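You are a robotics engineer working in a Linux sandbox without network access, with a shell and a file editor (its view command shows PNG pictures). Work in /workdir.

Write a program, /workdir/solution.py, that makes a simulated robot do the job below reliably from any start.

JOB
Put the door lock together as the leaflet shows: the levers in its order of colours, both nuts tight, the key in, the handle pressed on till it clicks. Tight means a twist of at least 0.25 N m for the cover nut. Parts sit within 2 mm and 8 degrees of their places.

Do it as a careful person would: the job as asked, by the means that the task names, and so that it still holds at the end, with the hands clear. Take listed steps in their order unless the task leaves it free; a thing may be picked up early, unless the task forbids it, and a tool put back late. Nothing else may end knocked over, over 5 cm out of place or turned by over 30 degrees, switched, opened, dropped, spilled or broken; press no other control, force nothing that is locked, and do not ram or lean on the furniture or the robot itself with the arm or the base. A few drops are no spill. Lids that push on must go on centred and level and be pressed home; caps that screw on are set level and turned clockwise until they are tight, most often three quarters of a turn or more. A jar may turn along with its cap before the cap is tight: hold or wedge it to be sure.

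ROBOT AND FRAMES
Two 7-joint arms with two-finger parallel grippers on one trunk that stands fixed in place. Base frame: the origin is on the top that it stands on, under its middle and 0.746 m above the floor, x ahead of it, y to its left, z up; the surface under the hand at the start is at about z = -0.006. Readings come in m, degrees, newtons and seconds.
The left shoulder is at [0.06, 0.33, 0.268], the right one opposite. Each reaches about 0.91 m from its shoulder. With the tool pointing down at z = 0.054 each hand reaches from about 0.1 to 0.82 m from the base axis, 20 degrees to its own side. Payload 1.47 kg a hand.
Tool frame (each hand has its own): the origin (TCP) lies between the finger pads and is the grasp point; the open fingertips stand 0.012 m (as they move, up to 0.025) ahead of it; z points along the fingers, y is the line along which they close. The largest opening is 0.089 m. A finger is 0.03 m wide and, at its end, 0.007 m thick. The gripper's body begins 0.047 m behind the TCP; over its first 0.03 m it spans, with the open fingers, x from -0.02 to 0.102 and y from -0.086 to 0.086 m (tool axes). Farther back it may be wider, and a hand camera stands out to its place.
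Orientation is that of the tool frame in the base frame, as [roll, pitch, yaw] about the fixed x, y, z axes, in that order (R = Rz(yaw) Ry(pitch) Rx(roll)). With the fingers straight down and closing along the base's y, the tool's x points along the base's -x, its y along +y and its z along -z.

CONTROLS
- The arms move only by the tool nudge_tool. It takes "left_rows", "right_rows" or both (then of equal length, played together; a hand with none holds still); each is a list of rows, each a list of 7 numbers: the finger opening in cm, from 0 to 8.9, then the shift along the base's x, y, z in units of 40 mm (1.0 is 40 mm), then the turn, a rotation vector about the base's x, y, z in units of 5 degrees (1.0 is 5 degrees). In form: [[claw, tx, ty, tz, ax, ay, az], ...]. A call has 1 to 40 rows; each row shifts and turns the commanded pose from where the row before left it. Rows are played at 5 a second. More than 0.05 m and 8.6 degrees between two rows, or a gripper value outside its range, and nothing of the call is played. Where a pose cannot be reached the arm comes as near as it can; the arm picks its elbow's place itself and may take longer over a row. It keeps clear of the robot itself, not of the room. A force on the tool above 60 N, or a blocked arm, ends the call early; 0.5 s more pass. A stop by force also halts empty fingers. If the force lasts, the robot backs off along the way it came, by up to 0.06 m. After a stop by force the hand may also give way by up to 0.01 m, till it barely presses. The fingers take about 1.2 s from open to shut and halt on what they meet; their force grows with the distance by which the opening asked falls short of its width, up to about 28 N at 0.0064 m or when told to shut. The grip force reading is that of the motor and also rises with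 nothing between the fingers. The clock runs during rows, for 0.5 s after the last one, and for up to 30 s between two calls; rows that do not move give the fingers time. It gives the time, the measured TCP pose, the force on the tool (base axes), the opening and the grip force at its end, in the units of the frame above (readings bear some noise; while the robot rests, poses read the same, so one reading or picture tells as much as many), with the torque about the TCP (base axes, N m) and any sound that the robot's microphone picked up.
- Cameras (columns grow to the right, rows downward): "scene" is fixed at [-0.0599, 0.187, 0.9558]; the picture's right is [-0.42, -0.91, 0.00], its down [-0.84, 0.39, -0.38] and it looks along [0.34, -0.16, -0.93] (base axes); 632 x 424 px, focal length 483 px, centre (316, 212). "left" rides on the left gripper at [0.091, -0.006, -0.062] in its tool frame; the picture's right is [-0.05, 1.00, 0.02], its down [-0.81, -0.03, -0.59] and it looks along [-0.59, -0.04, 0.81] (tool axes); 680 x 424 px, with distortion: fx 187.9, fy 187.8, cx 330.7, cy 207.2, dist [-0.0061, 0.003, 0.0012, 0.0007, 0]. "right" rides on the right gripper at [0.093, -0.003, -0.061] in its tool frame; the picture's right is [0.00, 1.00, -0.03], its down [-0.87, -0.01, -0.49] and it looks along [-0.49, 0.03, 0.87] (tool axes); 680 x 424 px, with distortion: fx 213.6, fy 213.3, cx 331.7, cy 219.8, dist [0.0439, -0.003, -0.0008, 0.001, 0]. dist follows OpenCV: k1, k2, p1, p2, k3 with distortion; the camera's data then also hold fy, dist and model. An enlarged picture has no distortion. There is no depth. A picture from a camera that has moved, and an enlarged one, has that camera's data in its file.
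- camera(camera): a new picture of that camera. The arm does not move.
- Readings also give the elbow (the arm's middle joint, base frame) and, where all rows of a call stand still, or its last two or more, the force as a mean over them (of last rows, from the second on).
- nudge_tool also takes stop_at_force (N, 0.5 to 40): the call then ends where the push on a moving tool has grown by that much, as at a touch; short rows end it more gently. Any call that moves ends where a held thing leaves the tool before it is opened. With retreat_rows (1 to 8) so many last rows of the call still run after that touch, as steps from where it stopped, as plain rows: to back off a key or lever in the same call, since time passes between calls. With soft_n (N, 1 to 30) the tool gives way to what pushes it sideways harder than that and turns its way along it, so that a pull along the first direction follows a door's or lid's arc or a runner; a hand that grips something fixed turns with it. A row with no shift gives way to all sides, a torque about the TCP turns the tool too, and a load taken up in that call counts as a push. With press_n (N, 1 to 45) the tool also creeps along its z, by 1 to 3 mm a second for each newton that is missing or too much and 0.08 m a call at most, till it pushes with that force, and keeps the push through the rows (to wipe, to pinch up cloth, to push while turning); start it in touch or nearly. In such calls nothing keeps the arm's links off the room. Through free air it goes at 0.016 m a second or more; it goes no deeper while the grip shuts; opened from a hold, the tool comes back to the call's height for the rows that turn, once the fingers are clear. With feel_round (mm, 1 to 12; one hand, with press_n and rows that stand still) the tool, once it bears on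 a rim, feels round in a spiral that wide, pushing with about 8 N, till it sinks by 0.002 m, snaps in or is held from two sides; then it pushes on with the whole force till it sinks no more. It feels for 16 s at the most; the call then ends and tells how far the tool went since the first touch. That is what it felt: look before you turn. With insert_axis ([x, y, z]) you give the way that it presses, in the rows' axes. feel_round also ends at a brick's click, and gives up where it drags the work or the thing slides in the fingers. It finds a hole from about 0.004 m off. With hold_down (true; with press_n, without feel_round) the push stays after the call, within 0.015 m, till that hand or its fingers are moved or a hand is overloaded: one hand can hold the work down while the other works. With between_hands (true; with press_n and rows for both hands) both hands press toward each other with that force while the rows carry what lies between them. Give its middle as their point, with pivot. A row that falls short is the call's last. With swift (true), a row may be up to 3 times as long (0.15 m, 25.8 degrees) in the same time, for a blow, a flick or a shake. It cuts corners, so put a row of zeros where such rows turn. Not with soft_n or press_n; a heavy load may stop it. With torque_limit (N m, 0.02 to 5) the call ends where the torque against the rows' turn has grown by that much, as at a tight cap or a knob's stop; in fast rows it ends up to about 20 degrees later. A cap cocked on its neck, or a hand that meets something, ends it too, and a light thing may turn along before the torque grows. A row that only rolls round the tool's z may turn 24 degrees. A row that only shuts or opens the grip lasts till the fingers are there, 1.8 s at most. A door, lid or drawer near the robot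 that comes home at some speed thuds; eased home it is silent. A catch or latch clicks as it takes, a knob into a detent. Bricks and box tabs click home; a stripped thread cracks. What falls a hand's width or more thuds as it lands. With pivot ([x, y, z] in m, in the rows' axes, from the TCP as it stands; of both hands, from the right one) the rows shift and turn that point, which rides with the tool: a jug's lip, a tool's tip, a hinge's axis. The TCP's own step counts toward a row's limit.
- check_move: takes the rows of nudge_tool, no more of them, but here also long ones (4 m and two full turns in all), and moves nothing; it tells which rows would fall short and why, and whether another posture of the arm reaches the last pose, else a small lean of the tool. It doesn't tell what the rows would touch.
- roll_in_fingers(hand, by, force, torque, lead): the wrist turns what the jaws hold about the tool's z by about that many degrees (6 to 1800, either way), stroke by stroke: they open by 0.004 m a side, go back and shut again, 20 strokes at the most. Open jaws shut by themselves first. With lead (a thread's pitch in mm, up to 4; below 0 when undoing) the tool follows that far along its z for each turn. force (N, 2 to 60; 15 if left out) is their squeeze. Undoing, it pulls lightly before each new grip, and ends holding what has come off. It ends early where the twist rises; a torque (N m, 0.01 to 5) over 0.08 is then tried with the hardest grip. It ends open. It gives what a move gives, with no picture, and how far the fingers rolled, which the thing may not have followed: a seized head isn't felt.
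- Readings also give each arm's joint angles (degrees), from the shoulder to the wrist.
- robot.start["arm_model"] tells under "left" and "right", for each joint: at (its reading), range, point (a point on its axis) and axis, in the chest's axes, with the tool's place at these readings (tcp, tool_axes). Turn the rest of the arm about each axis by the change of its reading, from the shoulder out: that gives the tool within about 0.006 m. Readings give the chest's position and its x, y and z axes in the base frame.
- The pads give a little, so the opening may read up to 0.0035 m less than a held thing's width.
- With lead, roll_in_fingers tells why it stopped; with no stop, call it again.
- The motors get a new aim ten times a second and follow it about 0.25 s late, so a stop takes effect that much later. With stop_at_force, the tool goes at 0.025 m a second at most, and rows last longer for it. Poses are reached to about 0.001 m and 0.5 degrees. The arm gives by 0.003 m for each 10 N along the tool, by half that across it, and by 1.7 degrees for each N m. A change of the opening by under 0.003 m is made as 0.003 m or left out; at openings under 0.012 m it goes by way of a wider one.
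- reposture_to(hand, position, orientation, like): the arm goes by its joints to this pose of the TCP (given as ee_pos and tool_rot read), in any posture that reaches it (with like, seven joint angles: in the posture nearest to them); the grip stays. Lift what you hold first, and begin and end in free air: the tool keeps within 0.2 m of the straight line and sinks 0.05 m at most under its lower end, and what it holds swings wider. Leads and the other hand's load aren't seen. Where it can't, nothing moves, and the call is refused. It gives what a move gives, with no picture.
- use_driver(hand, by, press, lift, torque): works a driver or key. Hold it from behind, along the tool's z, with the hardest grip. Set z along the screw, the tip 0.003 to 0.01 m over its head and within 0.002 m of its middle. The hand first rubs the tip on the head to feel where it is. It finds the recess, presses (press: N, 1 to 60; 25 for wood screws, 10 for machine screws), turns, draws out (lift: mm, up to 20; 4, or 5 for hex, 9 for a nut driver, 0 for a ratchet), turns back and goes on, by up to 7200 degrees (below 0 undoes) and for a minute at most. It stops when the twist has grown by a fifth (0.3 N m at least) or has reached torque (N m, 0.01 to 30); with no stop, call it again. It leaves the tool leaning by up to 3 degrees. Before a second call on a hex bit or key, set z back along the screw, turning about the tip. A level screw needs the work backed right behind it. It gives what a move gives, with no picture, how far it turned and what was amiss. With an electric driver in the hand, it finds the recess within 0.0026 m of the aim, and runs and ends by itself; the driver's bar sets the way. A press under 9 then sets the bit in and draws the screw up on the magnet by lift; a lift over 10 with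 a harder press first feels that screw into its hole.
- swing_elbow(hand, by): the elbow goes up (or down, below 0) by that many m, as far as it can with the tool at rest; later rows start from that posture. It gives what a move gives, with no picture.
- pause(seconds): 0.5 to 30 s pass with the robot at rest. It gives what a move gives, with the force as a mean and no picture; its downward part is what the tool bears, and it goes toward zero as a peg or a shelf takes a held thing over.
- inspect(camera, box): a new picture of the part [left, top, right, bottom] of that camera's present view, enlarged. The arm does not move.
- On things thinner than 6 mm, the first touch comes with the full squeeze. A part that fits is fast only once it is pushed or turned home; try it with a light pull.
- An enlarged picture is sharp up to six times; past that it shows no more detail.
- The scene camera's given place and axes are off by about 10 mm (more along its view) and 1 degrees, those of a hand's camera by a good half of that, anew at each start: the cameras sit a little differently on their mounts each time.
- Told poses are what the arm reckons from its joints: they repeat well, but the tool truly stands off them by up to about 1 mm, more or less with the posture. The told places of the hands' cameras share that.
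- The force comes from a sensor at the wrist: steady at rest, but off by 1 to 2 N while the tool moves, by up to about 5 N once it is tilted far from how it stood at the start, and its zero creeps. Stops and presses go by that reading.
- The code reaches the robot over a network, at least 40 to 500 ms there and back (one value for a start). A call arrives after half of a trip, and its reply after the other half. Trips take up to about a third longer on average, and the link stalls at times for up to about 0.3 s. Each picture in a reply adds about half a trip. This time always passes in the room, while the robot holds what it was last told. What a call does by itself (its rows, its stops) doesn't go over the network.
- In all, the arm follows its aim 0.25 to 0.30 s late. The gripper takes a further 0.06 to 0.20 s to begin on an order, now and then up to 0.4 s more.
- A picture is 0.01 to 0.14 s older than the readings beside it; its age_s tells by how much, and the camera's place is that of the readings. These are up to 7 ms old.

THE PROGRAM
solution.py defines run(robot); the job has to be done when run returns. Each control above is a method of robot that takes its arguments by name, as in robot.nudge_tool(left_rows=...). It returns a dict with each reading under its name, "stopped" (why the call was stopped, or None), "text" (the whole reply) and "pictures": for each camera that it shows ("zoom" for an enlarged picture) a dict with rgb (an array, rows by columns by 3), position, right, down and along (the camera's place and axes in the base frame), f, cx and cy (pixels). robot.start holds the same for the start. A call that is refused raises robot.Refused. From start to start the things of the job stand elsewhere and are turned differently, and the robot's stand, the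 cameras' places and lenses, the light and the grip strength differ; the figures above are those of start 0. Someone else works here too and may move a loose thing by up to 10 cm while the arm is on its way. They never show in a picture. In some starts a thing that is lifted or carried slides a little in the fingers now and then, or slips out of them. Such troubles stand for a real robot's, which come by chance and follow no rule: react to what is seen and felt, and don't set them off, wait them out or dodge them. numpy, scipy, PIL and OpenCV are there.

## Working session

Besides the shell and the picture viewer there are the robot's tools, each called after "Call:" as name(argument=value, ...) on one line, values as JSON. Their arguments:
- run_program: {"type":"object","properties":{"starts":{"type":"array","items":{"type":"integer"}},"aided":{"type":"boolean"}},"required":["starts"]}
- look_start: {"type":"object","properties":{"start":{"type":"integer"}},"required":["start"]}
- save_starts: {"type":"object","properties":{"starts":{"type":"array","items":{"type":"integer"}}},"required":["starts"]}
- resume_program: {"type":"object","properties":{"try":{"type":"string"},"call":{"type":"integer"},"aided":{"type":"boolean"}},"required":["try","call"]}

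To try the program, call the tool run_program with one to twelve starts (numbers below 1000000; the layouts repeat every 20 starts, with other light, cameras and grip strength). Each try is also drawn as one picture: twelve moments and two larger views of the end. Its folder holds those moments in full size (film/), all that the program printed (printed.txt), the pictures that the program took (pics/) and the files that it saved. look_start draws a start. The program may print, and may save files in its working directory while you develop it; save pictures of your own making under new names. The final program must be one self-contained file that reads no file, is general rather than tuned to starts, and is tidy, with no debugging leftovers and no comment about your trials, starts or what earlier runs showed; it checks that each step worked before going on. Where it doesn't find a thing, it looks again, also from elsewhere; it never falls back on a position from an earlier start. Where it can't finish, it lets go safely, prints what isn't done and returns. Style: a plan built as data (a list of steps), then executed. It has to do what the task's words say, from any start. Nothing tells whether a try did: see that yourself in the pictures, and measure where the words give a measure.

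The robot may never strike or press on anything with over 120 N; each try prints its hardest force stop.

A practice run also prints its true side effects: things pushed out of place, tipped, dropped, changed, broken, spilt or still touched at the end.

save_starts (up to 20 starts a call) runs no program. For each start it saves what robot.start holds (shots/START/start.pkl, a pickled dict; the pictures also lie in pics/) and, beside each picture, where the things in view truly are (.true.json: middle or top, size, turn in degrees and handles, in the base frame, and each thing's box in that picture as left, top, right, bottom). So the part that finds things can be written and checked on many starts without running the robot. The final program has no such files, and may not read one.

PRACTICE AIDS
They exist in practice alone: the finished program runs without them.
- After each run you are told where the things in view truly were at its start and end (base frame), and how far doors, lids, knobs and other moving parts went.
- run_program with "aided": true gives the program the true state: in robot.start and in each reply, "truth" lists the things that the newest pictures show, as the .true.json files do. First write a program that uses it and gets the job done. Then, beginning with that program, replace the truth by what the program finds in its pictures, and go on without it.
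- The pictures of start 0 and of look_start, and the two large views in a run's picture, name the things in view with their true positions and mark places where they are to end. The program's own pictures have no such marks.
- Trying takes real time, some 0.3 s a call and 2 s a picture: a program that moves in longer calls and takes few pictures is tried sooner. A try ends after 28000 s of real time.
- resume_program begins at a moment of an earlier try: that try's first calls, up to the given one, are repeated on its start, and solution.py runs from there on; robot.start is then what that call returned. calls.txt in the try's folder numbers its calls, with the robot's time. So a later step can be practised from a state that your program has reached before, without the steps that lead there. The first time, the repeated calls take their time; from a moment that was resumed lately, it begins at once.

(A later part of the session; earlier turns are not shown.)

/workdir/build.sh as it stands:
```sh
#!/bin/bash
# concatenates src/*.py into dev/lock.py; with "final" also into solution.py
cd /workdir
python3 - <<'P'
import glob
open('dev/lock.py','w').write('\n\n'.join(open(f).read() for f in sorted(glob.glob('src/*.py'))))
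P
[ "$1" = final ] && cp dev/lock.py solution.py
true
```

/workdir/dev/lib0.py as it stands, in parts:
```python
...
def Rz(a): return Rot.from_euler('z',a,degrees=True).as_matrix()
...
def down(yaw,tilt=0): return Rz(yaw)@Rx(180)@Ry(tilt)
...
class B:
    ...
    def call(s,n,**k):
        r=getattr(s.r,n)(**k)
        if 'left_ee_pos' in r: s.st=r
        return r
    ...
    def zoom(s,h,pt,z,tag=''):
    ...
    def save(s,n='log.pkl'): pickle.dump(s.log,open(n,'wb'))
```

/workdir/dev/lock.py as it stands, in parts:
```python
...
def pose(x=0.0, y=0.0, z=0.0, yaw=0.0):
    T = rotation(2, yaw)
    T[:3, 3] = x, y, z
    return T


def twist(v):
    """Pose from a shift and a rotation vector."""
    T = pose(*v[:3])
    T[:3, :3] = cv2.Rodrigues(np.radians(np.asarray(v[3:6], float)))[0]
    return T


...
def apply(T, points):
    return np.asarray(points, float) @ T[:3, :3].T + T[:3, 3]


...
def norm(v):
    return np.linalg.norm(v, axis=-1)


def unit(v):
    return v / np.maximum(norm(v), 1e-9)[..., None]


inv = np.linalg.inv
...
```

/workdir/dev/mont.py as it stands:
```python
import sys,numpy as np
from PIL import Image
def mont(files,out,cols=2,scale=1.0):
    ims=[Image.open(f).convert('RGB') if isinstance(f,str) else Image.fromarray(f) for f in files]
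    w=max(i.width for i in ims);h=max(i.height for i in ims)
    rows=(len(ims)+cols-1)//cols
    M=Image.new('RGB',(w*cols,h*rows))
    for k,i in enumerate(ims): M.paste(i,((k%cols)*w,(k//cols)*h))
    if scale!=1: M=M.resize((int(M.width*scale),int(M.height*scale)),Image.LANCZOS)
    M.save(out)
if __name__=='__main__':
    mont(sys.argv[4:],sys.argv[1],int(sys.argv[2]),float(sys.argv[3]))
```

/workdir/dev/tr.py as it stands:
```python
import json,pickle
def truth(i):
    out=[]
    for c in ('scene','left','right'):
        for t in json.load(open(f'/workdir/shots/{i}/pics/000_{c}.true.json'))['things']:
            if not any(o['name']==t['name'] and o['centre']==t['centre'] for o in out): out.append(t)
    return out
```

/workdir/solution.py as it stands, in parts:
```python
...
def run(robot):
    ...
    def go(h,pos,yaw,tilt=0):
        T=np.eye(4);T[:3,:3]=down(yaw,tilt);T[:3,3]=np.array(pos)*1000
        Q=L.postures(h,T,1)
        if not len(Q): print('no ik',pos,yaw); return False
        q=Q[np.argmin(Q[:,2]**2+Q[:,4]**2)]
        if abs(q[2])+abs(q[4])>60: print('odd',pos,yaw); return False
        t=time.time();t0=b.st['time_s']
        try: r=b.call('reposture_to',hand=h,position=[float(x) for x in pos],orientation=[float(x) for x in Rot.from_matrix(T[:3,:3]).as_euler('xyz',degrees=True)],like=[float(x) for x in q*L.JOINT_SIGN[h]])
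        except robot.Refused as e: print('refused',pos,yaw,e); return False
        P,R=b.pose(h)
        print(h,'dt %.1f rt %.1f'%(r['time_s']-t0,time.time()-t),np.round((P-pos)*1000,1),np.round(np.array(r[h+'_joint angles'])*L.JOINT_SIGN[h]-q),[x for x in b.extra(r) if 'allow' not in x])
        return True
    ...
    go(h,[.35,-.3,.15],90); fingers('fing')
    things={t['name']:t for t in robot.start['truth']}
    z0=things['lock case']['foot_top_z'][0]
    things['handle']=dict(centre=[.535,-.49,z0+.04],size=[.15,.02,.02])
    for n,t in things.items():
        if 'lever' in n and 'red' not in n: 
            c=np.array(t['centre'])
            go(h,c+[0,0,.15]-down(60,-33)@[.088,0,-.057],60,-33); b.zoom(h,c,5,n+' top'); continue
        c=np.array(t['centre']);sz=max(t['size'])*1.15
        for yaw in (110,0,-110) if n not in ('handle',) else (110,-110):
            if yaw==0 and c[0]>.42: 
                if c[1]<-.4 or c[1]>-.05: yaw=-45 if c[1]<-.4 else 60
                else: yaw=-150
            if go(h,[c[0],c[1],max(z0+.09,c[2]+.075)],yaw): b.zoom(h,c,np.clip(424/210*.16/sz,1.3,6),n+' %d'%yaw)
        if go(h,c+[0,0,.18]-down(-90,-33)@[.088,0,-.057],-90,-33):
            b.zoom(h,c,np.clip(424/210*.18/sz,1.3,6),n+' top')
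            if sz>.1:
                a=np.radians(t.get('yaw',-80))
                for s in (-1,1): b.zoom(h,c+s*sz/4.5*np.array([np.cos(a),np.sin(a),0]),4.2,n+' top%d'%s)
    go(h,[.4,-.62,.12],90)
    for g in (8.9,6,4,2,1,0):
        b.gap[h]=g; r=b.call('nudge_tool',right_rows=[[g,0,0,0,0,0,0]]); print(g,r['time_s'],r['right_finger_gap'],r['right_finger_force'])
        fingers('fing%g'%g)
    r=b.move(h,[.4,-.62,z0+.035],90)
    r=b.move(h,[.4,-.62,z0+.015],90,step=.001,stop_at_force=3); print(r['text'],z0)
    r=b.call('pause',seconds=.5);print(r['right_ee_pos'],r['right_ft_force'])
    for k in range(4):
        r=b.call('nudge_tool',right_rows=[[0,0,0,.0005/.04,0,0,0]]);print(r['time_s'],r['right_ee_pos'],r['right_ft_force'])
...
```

View /workdir/dev/a.png

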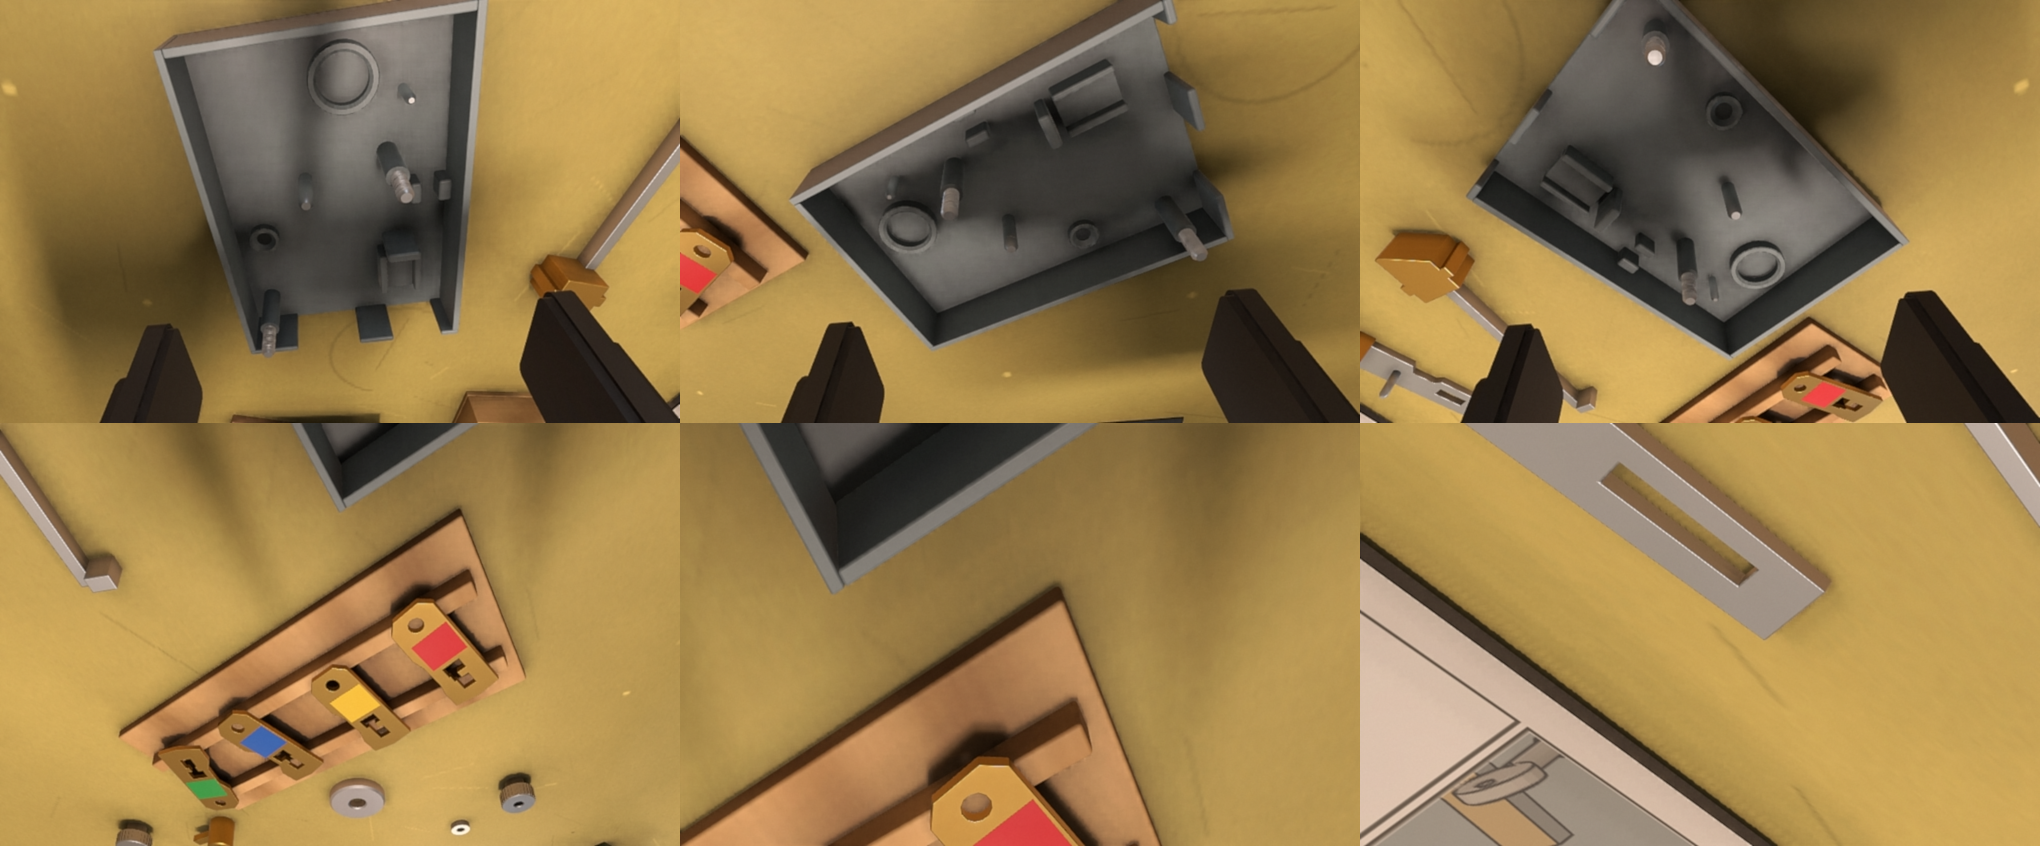

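```bash
cd /workdir && python3 - <<'E'
s=open('solution.py').read()
s=s.replace('-33','33').replace("for yaw in (110,0,-110) if n not in ('handle',) else (110,-110):","for yaw in ():")
s=s.replace("go(h,c+[0,0,.18]-down(-90,33)@[.088,0,-.057],-90,33)","go(h,c+[0,0,.2]-down(Y,33)@[.088,0,-.057],Y,33)").replace("424/210*.18","424/210*.2").replace("        c=np.array(t['centre']);sz","        Y=-90 if t['centre'][1]<-.2 else 120\n        c=np.array(t['centre']);sz").replace(">60: print",">90: print")
s=s.replace("go(h,c+[0,0,.15]-down(60,33)@[.088,0,-.057],60,33)","go(h,c+[0,0,.17]-down(120,33)@[.088,0,-.057],120,33)")
i=s.index("    go(h,[.4,-.62,.12],90)")
s=s[:i]+'''    c=np.array(things['lock case']['centre'])
    for yaw in (-68,22,112,-158):
        if go(h,[c[0],c[1],.1],yaw):
            for dx,dy in ((-.04,.02),(.04,.025),(.04,-.025),(-.01,0)): b.zoom(h,c+Rz(-68)@[dx,dy,-.005],4,'case part')
    go(h,[.4,-.62,.12],90)
    rng=np.random.default_rng(0)
    C=b.pose(h)[0].copy()
    for k in range(30):
        d=rng.normal(size=3)*(.0003 if k<10 else .001 if k<20 else .005)
        if k%10==0: d*=0
        C+=d
        r=b.call('nudge_tool',right_rows=[[8.9,*map(float,d/.04),0,0,0]]);print(r['time_s'],np.round(d*1000,1),np.round((np.array(r['right_ee_pos'])-C)*1000,1),r['right_tool_rot'])
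    for g in (3,3.1,3.2,2.9,2.5,2.45,1.2,1.1,.8,.5,.9,1.3):
        r=b.call('nudge_tool',right_rows=[[g,0,0,0,0,0,0]]); print(g,r['time_s'],r['right_finger_gap'],r['right_finger_force'])
    b.save()
'''
open('solution.py','w').write(s)
E
```

```text
(no output)
```

Call:
run_program(starts=[11], aided=true)

```text
start 11: the program ran to its end; ended at 162 s after 107 calls; force stops 0; side effects: none; picture: runs/005_start11/film.png
truly, at the start (base frame, m): lock case middle [0.33, -0.294, 0.019], turned -68.0 degrees; red lock lever middle [0.312, -0.144, 0.016], turned 126.0 degrees; yellow lock lever middle [0.354, -0.117, 0.016], turned 121.0 degrees; green lock lever middle [0.458, -0.074, 0.016], turned -87.0 degrees; blue lock lever middle [0.408, -0.097, 0.016], turned 124.0 degrees; latch bolt middle [0.448, -0.26, 0.009], turned -88.0 degrees; dead bolt middle [0.531, -0.262, 0.009], turned -72.0 degrees; brass follower middle [0.484, -0.002, 0.012], turned -71.0 degrees; nylon spacer middle [0.294, 0.033, 0.002], turned -82.0 degrees; handle rose middle [0.371, -0.021, 0.003], turned -114.0 degrees; lock cover middle [0.378, -0.527, 0.022], turned 106.0 degrees; square spindle middle [0.476, -0.433, 0.031], turned -174.0 degrees; door key middle [0.485, -0.484, 0.039], turned -80.0 degrees; coil spring middle [0.485, -0.564, 0.026], turned 120.0 degrees; cover nut middle [0.541, -0.009, 0.009], turned 118.0 degrees; cover nut middle [0.258, -0.017, 0.009], turned 62.0 degrees
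truly, at the end (base frame, m): lock case middle [0.33, -0.294, 0.019], turned -68.0 degrees; red lock lever middle [0.312, -0.144, 0.016], turned 126.0 degrees; yellow lock lever middle [0.354, -0.117, 0.016], turned 121.0 degrees; green lock lever middle [0.458, -0.074, 0.016], turned -87.0 degrees; blue lock lever middle [0.408, -0.097, 0.016], turned 124.0 degrees; latch bolt middle [0.448, -0.26, 0.009], turned -88.0 degrees; dead bolt middle [0.531, -0.262, 0.009], turned -72.0 degrees; brass follower middle [0.484, -0.002, 0.012], turned -71.0 degrees; nylon spacer middle [0.294, 0.033, 0.002], turned -82.0 degrees; handle rose middle [0.371, -0.021, 0.003], turned -114.0 degrees; lock cover middle [0.378, -0.527, 0.022], turned 106.0 degrees; square spindle middle [0.476, -0.433, 0.031], turned -174.0 degrees; door key middle [0.485, -0.484, 0.039], turned -80.0 degrees; coil spring middle [0.485, -0.564, 0.026], turned 120.0 degrees; cover nut middle [0.541, -0.009, 0.009], turned 118.0 degrees; cover nut middle [0.258, -0.017, 0.009], turned 62.0 degrees
0. -0.] []
right dt 6.4 rt 3.1 [-0.7  0.3 -0.2] [-1.  0.  2. -0.  0.  0. -0.] []
right dt 6.3 rt 3.1 [ 0.2 -0.1  0.3] [ 2.  0. -2. -0.  0. -0. -0.] []
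right dt 3.8 rt 1.2 [-0.4  0.1 -0.5] [-1. -0.  1.  0.  0. -0. -0.] []
right dt 5.2 rt 1.6 [ 0.1 -0.1 -0.5] [ 0. -0. -0.  0. -0. -0.  0.] []
right dt 5.2 rt 1.5 [0.3 0.2 0.1] [ 1. -0. -1.  0. -1. -0.  1.] []
right dt 8.6 rt 3.2 [ 0.2 -0.3 -0.3] [-2.  0.  2.  0.  1. -0. -1.] []
right dt 9.1 rt 3.6 [-0.3  0.  -0.5] [ 1.  0. -1. -0.  0.  0.  0.] []
110.0 [ 0. -0.  0.] [0.1 0.3 0. ] [-179.9, 0.0, 89.8]
111.1 [ 0.  -0.2  0.1] [ 0.1  0.5 -0.1] [-179.9, 0.0, 89.8]
112.3 [ 0.4  0.3 -0.2] [-0.3  0.2  0.1] [180.0, 0.0, 89.8]
113.4 [-0.4 -0.2  0. ] [0.1 0.4 0.1] [180.0, 0.0, 89.8]
114.5 [-0.7 -0.1 -0.4] [-0.1 -0.1  0.4] [-179.9, 0.0, 89.8]
115.7 [-0.2 -0.2 -0.1] [0.1 0.2 0.5] [-180.0, 0.0, 89.9]
116.8 [ 0.1  0.3 -0. ] [-0.  -0.1  0.5] [-179.9, 0.0, 89.9]
117.9 [ 0.4 -0.2  0.1] [-0.5  0.1  0.4] [-179.9, 0.0, 89.9]
119.1 [ 0.3  0.  -0.2] [ 0.9 -0.1  0.7] [-179.9, -0.1, 89.9]
120.2 [-0.3 -0.1  0.1] [ 1.  -0.1  0.7] [-180.0, 0.0, 89.9]
121.3 [-0. -0. -0.] [ 1.  -0.1  0.7] [-179.9, 0.0, 89.9]
122.4 [0.5 0.2 0.4] [ 0.5 -0.3  0.4] [-179.9, 0.0, 89.9]
123.5 [-0.7 -0.1  0.8] [0.4 0.5 1. ] [-179.9, 0.0, 89.9]
124.7 [ 1.5 -1.3  1.5] [0.4 0.1 0.3] [-179.9, -0.1, 89.9]
125.8 [1.3 0.8 0.3] [0.  0.1 1. ] [-179.9, 0.0, 89.9]
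126.9 [-0.3  1.5  2. ] [ 0.4 -0.1 -0.1] [-179.9, 0.0, 89.9]
128.0 [1.8 1.3 0.4] [ 0.3 -0.3  0.8] [-179.9, 0.0, 89.8]
129.2 [-1.2 -0.   0.7] [-0.2  0.2  0.9] [-179.9, -0.1, 89.8]
130.3 [-1.3  0.4  0.4] [-0.4 -0.1  0. ] [-179.9, -0.1, 89.9]
131.4 [ 0.7 -1.2 -0.7] [0.  0.  1.2] [-180.0, 0.0, 89.8]
132.6 [-0. -0.  0.] [0.  0.1 1.1] [-179.9, 0.0, 89.9]
133.7 [-2.5  1.6 -1.3] [ 0.4 -0.4  1.1] [180.0, 0.0, 89.8]
134.9 [7.9 6.6 3.2] [ 0.5 -0.2  1.3] [-179.9, 0.0, 89.9]
136.0 [-11.    0.3   3.4] [0.  0.3 0.3] [-180.0, 0.0, 89.8]
137.1 [ 5.  -3.1  9.1] [ 0.1 -0.2  0.5] [-179.9, 0.0, 89.9]
138.2 [-6.6 -3.3  4.7] [0.5 0.5 0.9] [-180.0, 0.0, 89.9]
139.4 [ 0.2 10.   0.9] [ 0.5 -0.3  0.5] [-179.9, 0.0, 89.8]
140.5 [-3.2 -1.9 -5.5] [0.3 0.2 0.5] [-179.9, -0.1, 89.9]
141.7 [-6.4  3.2  2.9] [-0.2  0.1  0.9] [-180.0, 0.0, 89.8]
142.8 [ 6.5 -3.8  8.4] [-0.1 -0.   0.7] [-179.9, 0.0, 89.9]
3 144.9 0.0297 0.0
3.1 146.0 0.0297 0.0
3.2 147.7 0.0327 0.1
2.9 149.4 0.0287 0.1
2.5 151.0 0.0248 0.0
2.45 152.1 0.0248 0.0
1.2 153.8 0.0116 0.1
1.1 155.1 0.0116 0.2
0.8 156.7 0.0076 0.1
0.5 158.4 0.0056 0.0
0.9 160.1 0.0089 0.0
1.3 161.7 0.0129 0.1
```

```bash
cd /workdir
cd dev && cat > ba.py <<'E'
from lock import *
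import pickle
np.set_printoptions(precision=3,suppress=True,linewidth=150)
L=pickle.load(open('../runs/004_start11/log.pkl','rb'))+pickle.load(open('../runs/005_start11/log.pkl','rb'))
def camT(p):
    T=np.eye(4);T[:3,:3]=Rotation.from_matrix(np.array([p['right'],p['down'],p['along']]).T).as_matrix();T[:3,3]=p['position']*1000;return T
if __name__=='__main__':
    print([(i,p['tag']) for i,p in enumerate(L) if i>75])
    sift=cv2.SIFT_create(contrastThreshold=.01)
    F=[]
    for p in L:
        k,d=sift.detectAndCompute(cv2.cvtColor(p['rgb'],cv2.COLOR_RGB2GRAY),None)
        uv=np.array([x.pt for x in k]).reshape(-1,2)-.25+.5
        F.append((unit(np.c_[(uv-[p['cx'],p['cy']])/p['f'],np.ones(len(uv))]),d))
    bf=cv2.BFMatcher();M=[]
    Ts=np.array([camT(p) for p in L])
    def res(x,I,J,A,B):
        T=Ts@twist(x);a=np.einsum('nij,nj->ni',T[I,:3,:3],A);b=np.einsum('nij,nj->ni',T[J,:3,:3],B)
        return (unit(np.cross(a,b))*(T[I,:3,3]-T[J,:3,3])).sum(1)
    for i,j in itertools.combinations(range(len(L)),2):
        if len(F[i][0])<3 or len(F[j][0])<3 or not 30<norm(Ts[i][:3,3]-Ts[j][:3,3])<300: continue
        for m,n in bf.knnMatch(F[i][1],F[j][1],2):
            if m.distance<.75*n.distance:
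                A,B=F[i][0][m.queryIdx],F[j][0][m.trainIdx]
                a,b=Ts[i][:3,:3]@A,Ts[j][:3,:3]@B
                t=np.linalg.lstsq(np.c_[a,-b],Ts[j][:3,3]-Ts[i][:3,3],rcond=None)[0]
                X,Y=Ts[i][:3,3]+t[0]*a,Ts[j][:3,3]+t[1]*b
                if norm(X-Y)<14 and -20<X[2]<80 and a@b<.985: M.append((i,j,A,B))
    D=[np.array(z) for z in zip(*M)];print(len(M))
    x=np.zeros(6)
    for s in (3,1,.3,.1):
        r=least_squares(lambda x:np.r_[res(x,*D),x*.01],x,loss='cauchy',f_scale=s);x=r.x
        e=res(x,*D);print(x,np.median(abs(e)),(abs(e)<.3).sum())
    print(np.sqrt(np.diag(inv(r.jac.T@r.jac)))*.15)
    np.save('x11.npy',x)
    Ms=[inv(np.r_[np.c_[p['R'],p['P']*1000],[[0,0,0,1]]])@camT(p) for p in L]
    print(np.mean(Ms,0),np.std(Ms,0)); np.save('m11.npy',np.mean(Ms,0))
E
python3 ba.py
```

```text
[(76, 'fing'), (77, 'fing'), (78, 'lock case top'), (79, 'lock case top-1'), (80, 'lock case top1'), (81, 'red lock lever top'), (82, 'yellow lock lever top'), (83, 'green lock lever top'), (84, 'blue lock lever top'), (85, 'latch bolt top'), (86, 'latch bolt top-1'), (87, 'latch bolt top1'), (88, 'dead bolt top'), (89, 'dead bolt top-1'), (90, 'dead bolt top1'), (91, 'brass follower top'), (92, 'handle rose top'), (93, 'lock cover top'), (94, 'lock cover top-1'), (95, 'lock cover top1'), (96, 'square spindle top'), (97, 'door key top'), (98, 'coil spring top'), (99, 'cover nut top'), (100, 'handle top'), (101, 'handle top-1'), (102, 'handle top1'), (103, 'case part'), (104, 'case part'), (105, 'case part'), (106, 'case part'), (107, 'case part'), (108, 'case part'), (109, 'case part'), (110, 'case part'), (111, 'case part'), (112, 'case part'), (113, 'case part'), (114, 'case part'), (115, 'case part'), (116, 'case part'), (117, 'case part'), (118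, 'case part')]
4469
[-1.694 -1.208 -4.778 -0.174  0.776 -0.408] 1.0496676752927634 1355
[-1.614 -1.504 -5.038 -0.234  0.759 -0.435] 1.02516735776432 1477
[-1.649 -1.474 -5.103 -0.223  0.772 -0.435] 1.0371902067817558 1486
[-1.717 -1.422 -5.119 -0.207  0.791 -0.435] 1.0453386645759994 1477
[0.034 0.055 0.032 0.015 0.009 0.006]
[[ -0.117  -0.832  -0.542  88.001]
 [  0.993  -0.102  -0.058  -4.449]
 [ -0.006  -0.545   0.838 -57.603]
 [  0.      0.      0.      1.   ]] [[0.002 0.001 0.001 0.307]
 [0.    0.002 0.001 0.287]
 [0.001 0.001 0.    0.254]
 [0.    0.    0.    0.   ]]
```

```bash
cd /workdir/dev && cat > meas.py <<'E'
from ba import *
from tr import truth
from mont import mont
X=np.load('x11.npy')
for p in L: p['T']=camT(p)@twist(X)
TR={t['name']:t for t in truth(11)}
def frame(n): t=TR[n]; return pose(t['centre'][0]*1000,t['centre'][1]*1000,0,t['yaw'])
def proj(p,P):
    c=apply(inv(p['T']),P); return c[...,:2]/c[...,2:]*p['f']+[p['cx']-.5,p['cy']-.5]
def rect(i,F,xr,yr,z,k=8,grid=10,gain=1.0):
    p=L[i]
    xs=np.arange(xr[0],xr[1],1/k);ys=np.arange(yr[1],yr[0],-1/k)
    P=np.stack([*np.meshgrid(xs,ys),np.full((len(ys),len(xs)),z)],-1)
    im=cv2.remap(p['rgb'],proj(p,apply(F,P)).astype(np.float32),None,cv2.INTER_CUBIC)
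    im=np.clip(im*gain,0,255).astype(np.uint8);o=im.copy()
    for x in range(int(np.ceil(xr[0]/grid))*grid,xr[1],grid):
        cv2.line(o,(int((x-xr[0])*k),0),(int((x-xr[0])*k),9999),(0,255,255),1)
    for y in range(int(np.ceil(yr[0]/grid))*grid,yr[1],grid):
        cv2.line(o,(0,int((yr[1]-y)*k)),(9999,int((yr[1]-y)*k)),(0,255,255),1)
    im=cv2.addWeighted(im,.7,o,.3,0)
    for x in range(int(np.ceil(xr[0]/grid))*grid,xr[1],grid): cv2.putText(im,str(x),(int((x-xr[0])*k)+2,12),0,.4,(0,0,255),1)
    for y in range(int(np.ceil(yr[0]/grid))*grid,yr[1],grid): cv2.putText(im,str(y),(0,int((yr[1]-y)*k)-2),0,.4,(0,0,255),1)
    return im
def tri(F,*obs):
    A=np.zeros((3,3));b=np.zeros(3)
    for i,u,v in obs:
        p=L[i];d=p['T'][:3,:3]@unit(np.array([(u+.5-p['cx'])/p['f'],(v+.5-p['cy'])/p['f'],1]));M=np.eye(3)-np.outer(d,d);A+=M;b+=M@p['T'][:3,3]
    return apply(inv(F),np.linalg.solve(A,b))
E
python3 -c "
from meas import *
for n,t in TR.items(): print(n,t['size'],t['foot_top_z'])
print([ [t['size'][0] for t in truth(i) if t['name'] in ('lock case','latch bolt')] for i in range(20)])
F=frame('lock case')
mont([rect(79,F,(-78,10),(-55,55),2,8,gain=1.5),rect(80,F,(-10,78),(-55,55),2,8,gain=1.5)],'a.png',2)
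mont([np.clip(L[i]['rgb']*1.6,0,255).astype(np.uint8) for i in (104,108,112,116,103,109)],'b.png',3)
"
```

```text
lock case [0.142, 0.098, 0.039] [0.0, 0.038]
red lock lever [0.059, 0.023, 0.003] [0.015, 0.017]
yellow lock lever [0.059, 0.023, 0.003] [0.015, 0.017]
green lock lever [0.059, 0.023, 0.003] [0.015, 0.017]
blue lock lever [0.059, 0.023, 0.003] [0.015, 0.017]
latch bolt [0.145, 0.026, 0.019] [0.0, 0.019]
dead bolt [0.104, 0.028, 0.019] [0.0, 0.019]
brass follower [0.018, 0.034, 0.024] [0.0, 0.024]
nylon spacer [0.015, 0.015, 0.005] [0.0, 0.005]
handle rose [0.04, 0.04, 0.008] [0.0, 0.007]
lock cover [0.142, 0.098, 0.012] [0.015, 0.028]
square spindle [0.008, 0.008, 0.055] [0.003, 0.058]
door key [0.006, 0.024, 0.071] [0.003, 0.075]
coil spring [0.026, 0.011, 0.011] [0.02, 0.031]
cover nut [0.023, 0.023, 0.019] [0.0, 0.019]
[[0.143, 0.146], [0.146, 0.149], [0.146, 0.149], [0.146, 0.149], [0.148, 0.151], [0.143, 0.146], [0.142, 0.145], [0.145, 0.147], [0.15, 0.153], [0.144, 0.147], [0.149, 0.152], [0.142, 0.145], [0.149, 0.152], [0.148, 0.151], [0.143, 0.146], [0.143, 0.146], [0.144, 0.147], [0.14, 0.143], [0.145, 0.148], [0.145, 0.148]]
```

View /workdir/dev/a.png

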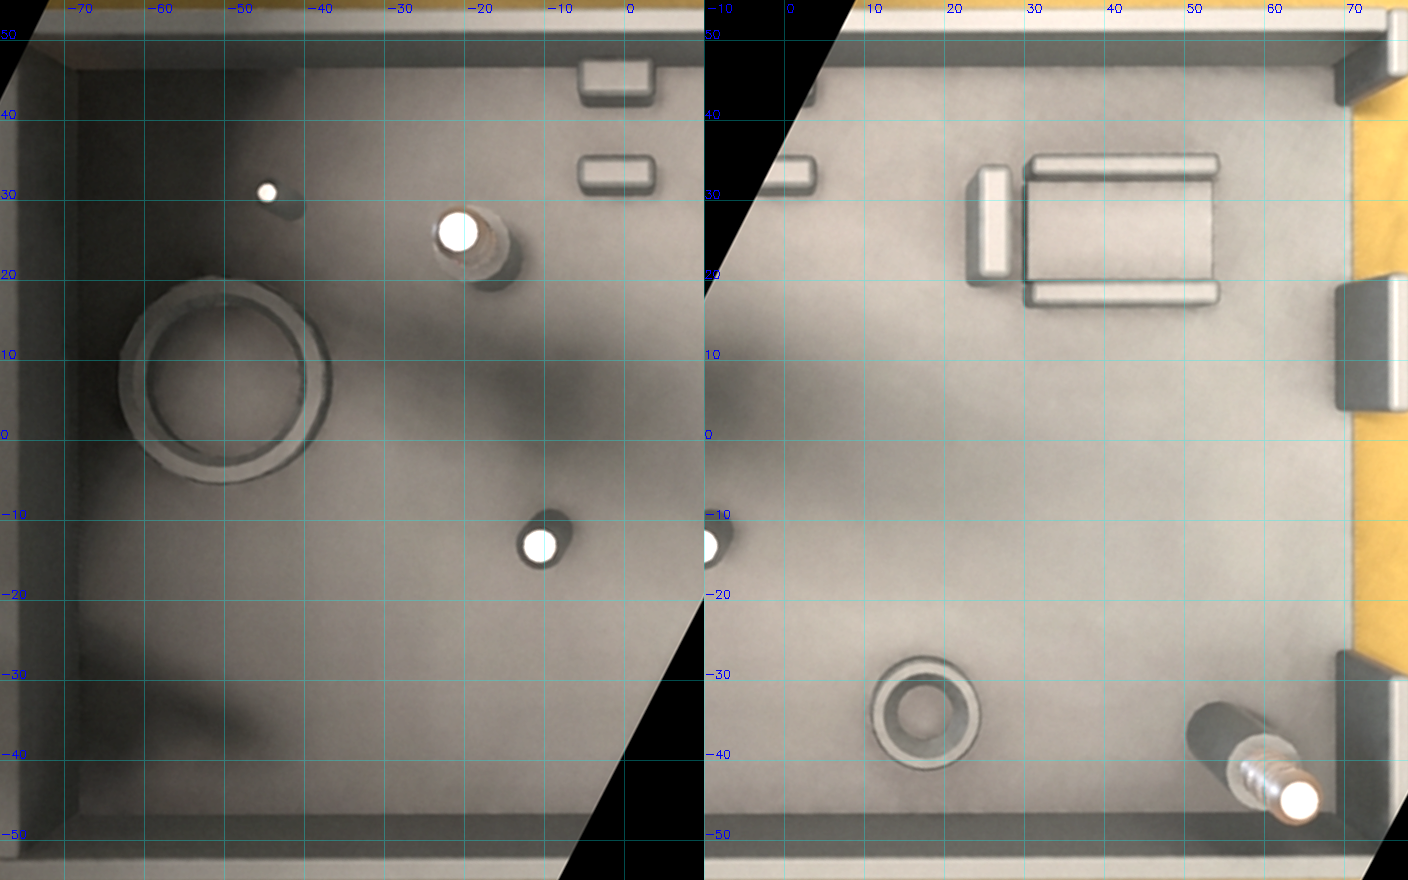

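View /workdir/dev/b.png

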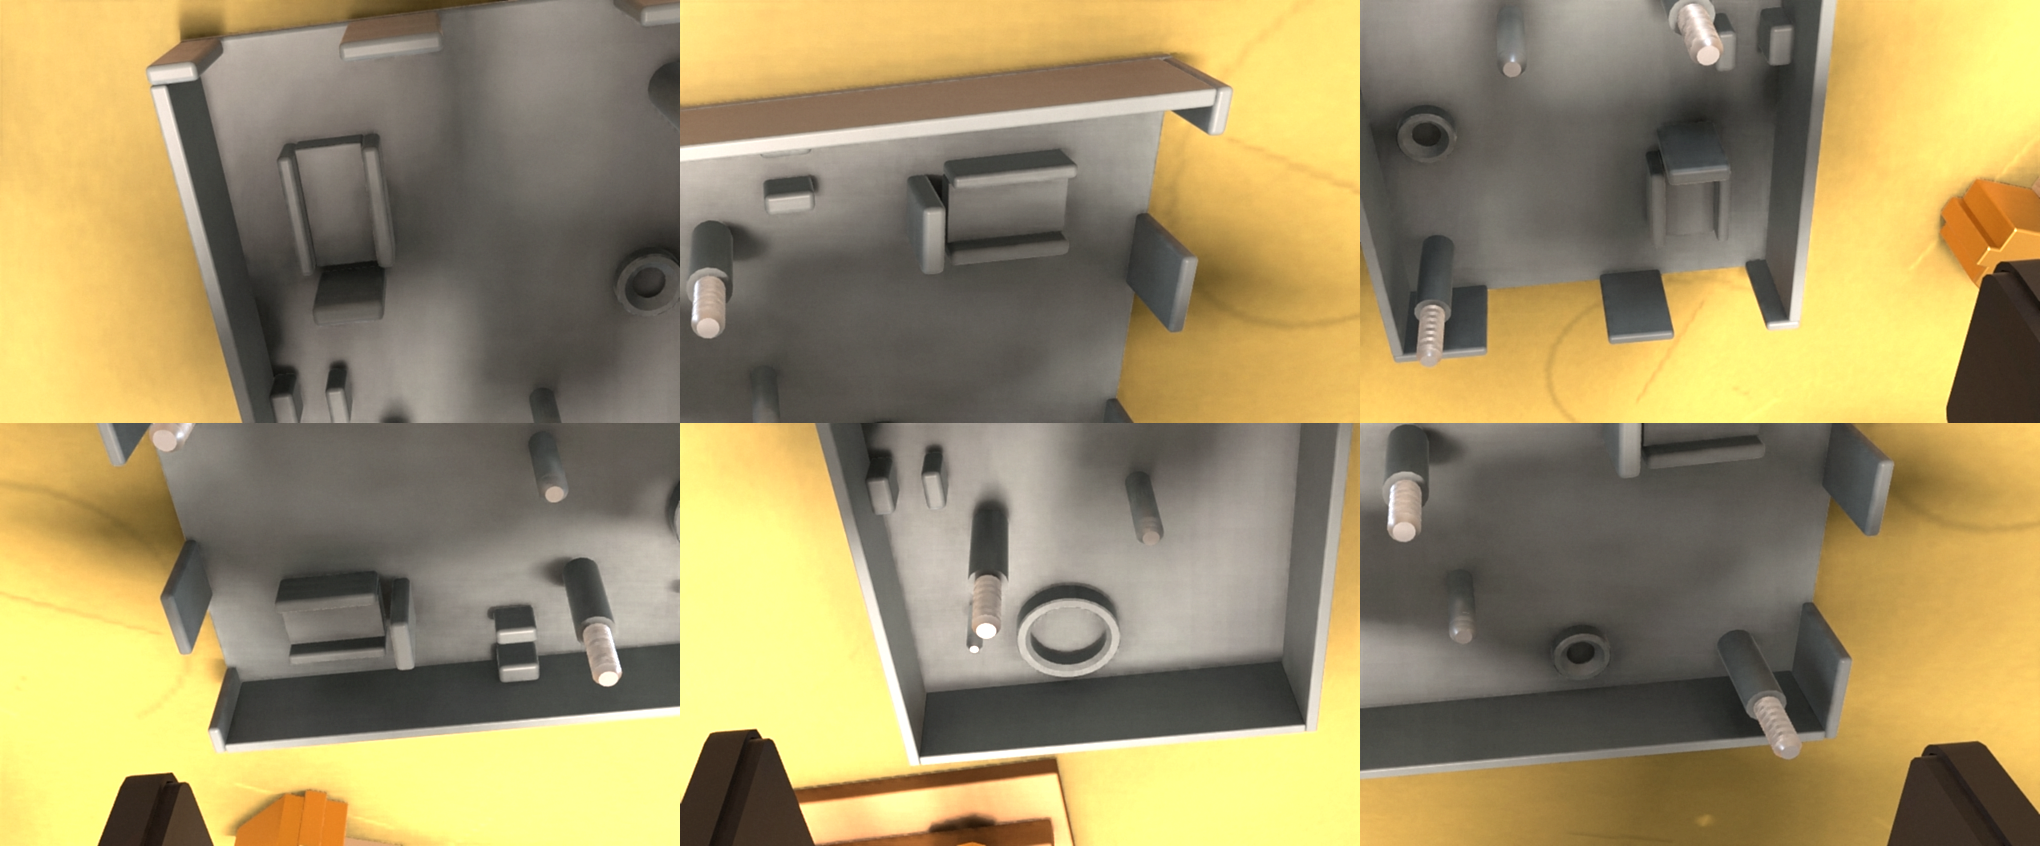

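```bash
cd /workdir/dev && python3 -c "
from meas import *
from PIL import Image
F=frame('latch bolt');G=frame('dead bolt')
a=np.hstack([rect(86,F,(-78,0),(-18,18),5,9),rect(87,F,(0,78),(-18,18),19,9)])
b=np.hstack([rect(89,G,(-58,0),(-18,18),3,9),rect(90,G,(0,22),(-18,18),3,9),rect(90,G,(22,58),(-18,18),19,9),rect(91,frame('brass follower')@pose(yaw=90),(-20,20),(-18,18),24,9)])
c=np.hstack([rect(81,frame('red lock lever'),(-39,39),(-15,15),17,9),rect(82,frame('yellow lock lever'),(-39,39),(-15,15),17,9)])
d=np.hstack([rect(83,frame('green lock lever'),(-39,39),(-15,15),17,9),rect(84,frame('blue lock lever'),(-39,39),(-15,15),17,9)])
Image.fromarray(np.vstack([a,b,c,d])).save('a.png')
mont([L[i]['rgb'][:,90:590] for i in (15,21,23,8,27,29,31,34,55,37,43,47,48,51,52,59)],'b.png',4,.85)
"
```

```text
(no output)
```

View /workdir/dev/a.png

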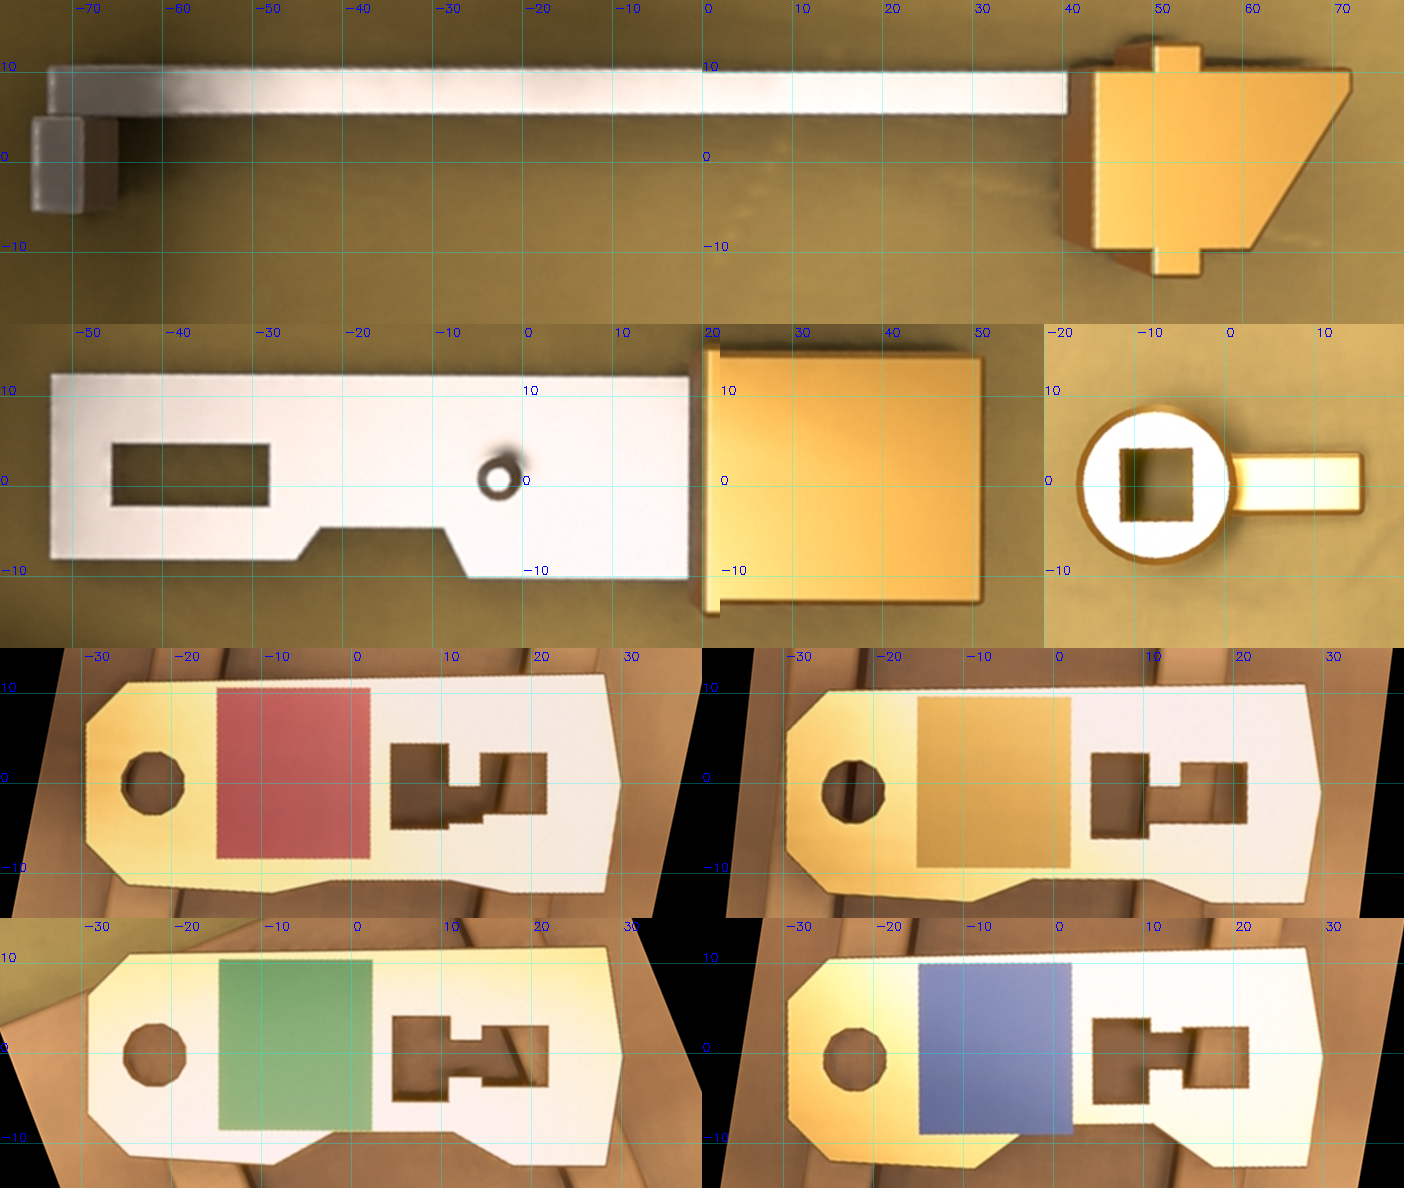

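View /workdir/dev/b.png

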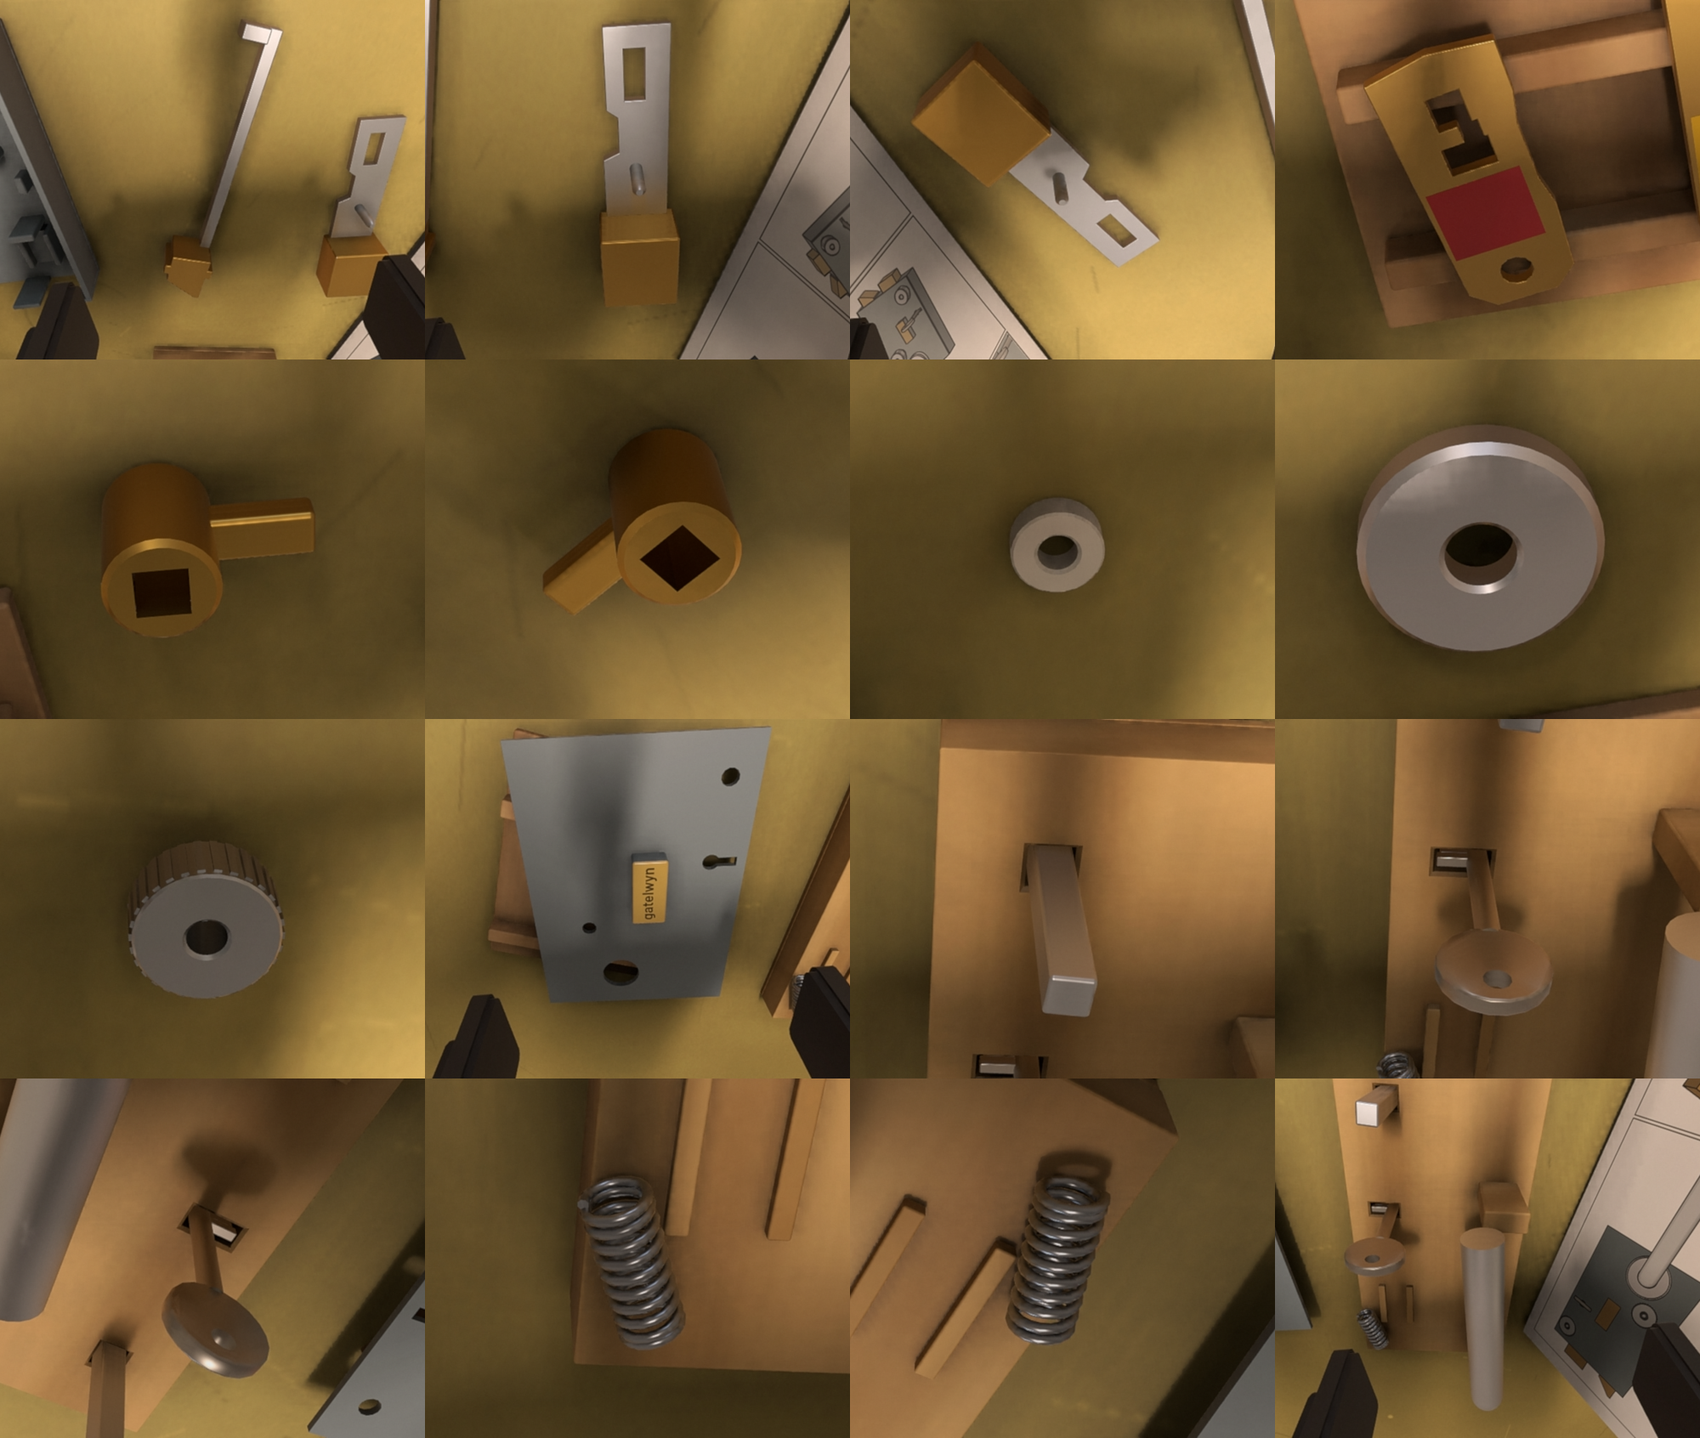

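```bash
cd /workdir/dev && python3 -c "
from meas import *
from PIL import Image
F=frame('lock cover')
a=np.hstack([rect(94,F,(-75,0),(-52,52),17,4.1),rect(95,F,(0,75),(-52,52),17,4.1)])[:423]
g=lambda i:(255*(L[i]['rgb']/255.)**.5).astype(np.uint8)
mont([L[60]['rgb'],L[100]['rgb'],a,g(64),g(65),g(70)],'a.png',3)
"
```

```text
(no output)
```

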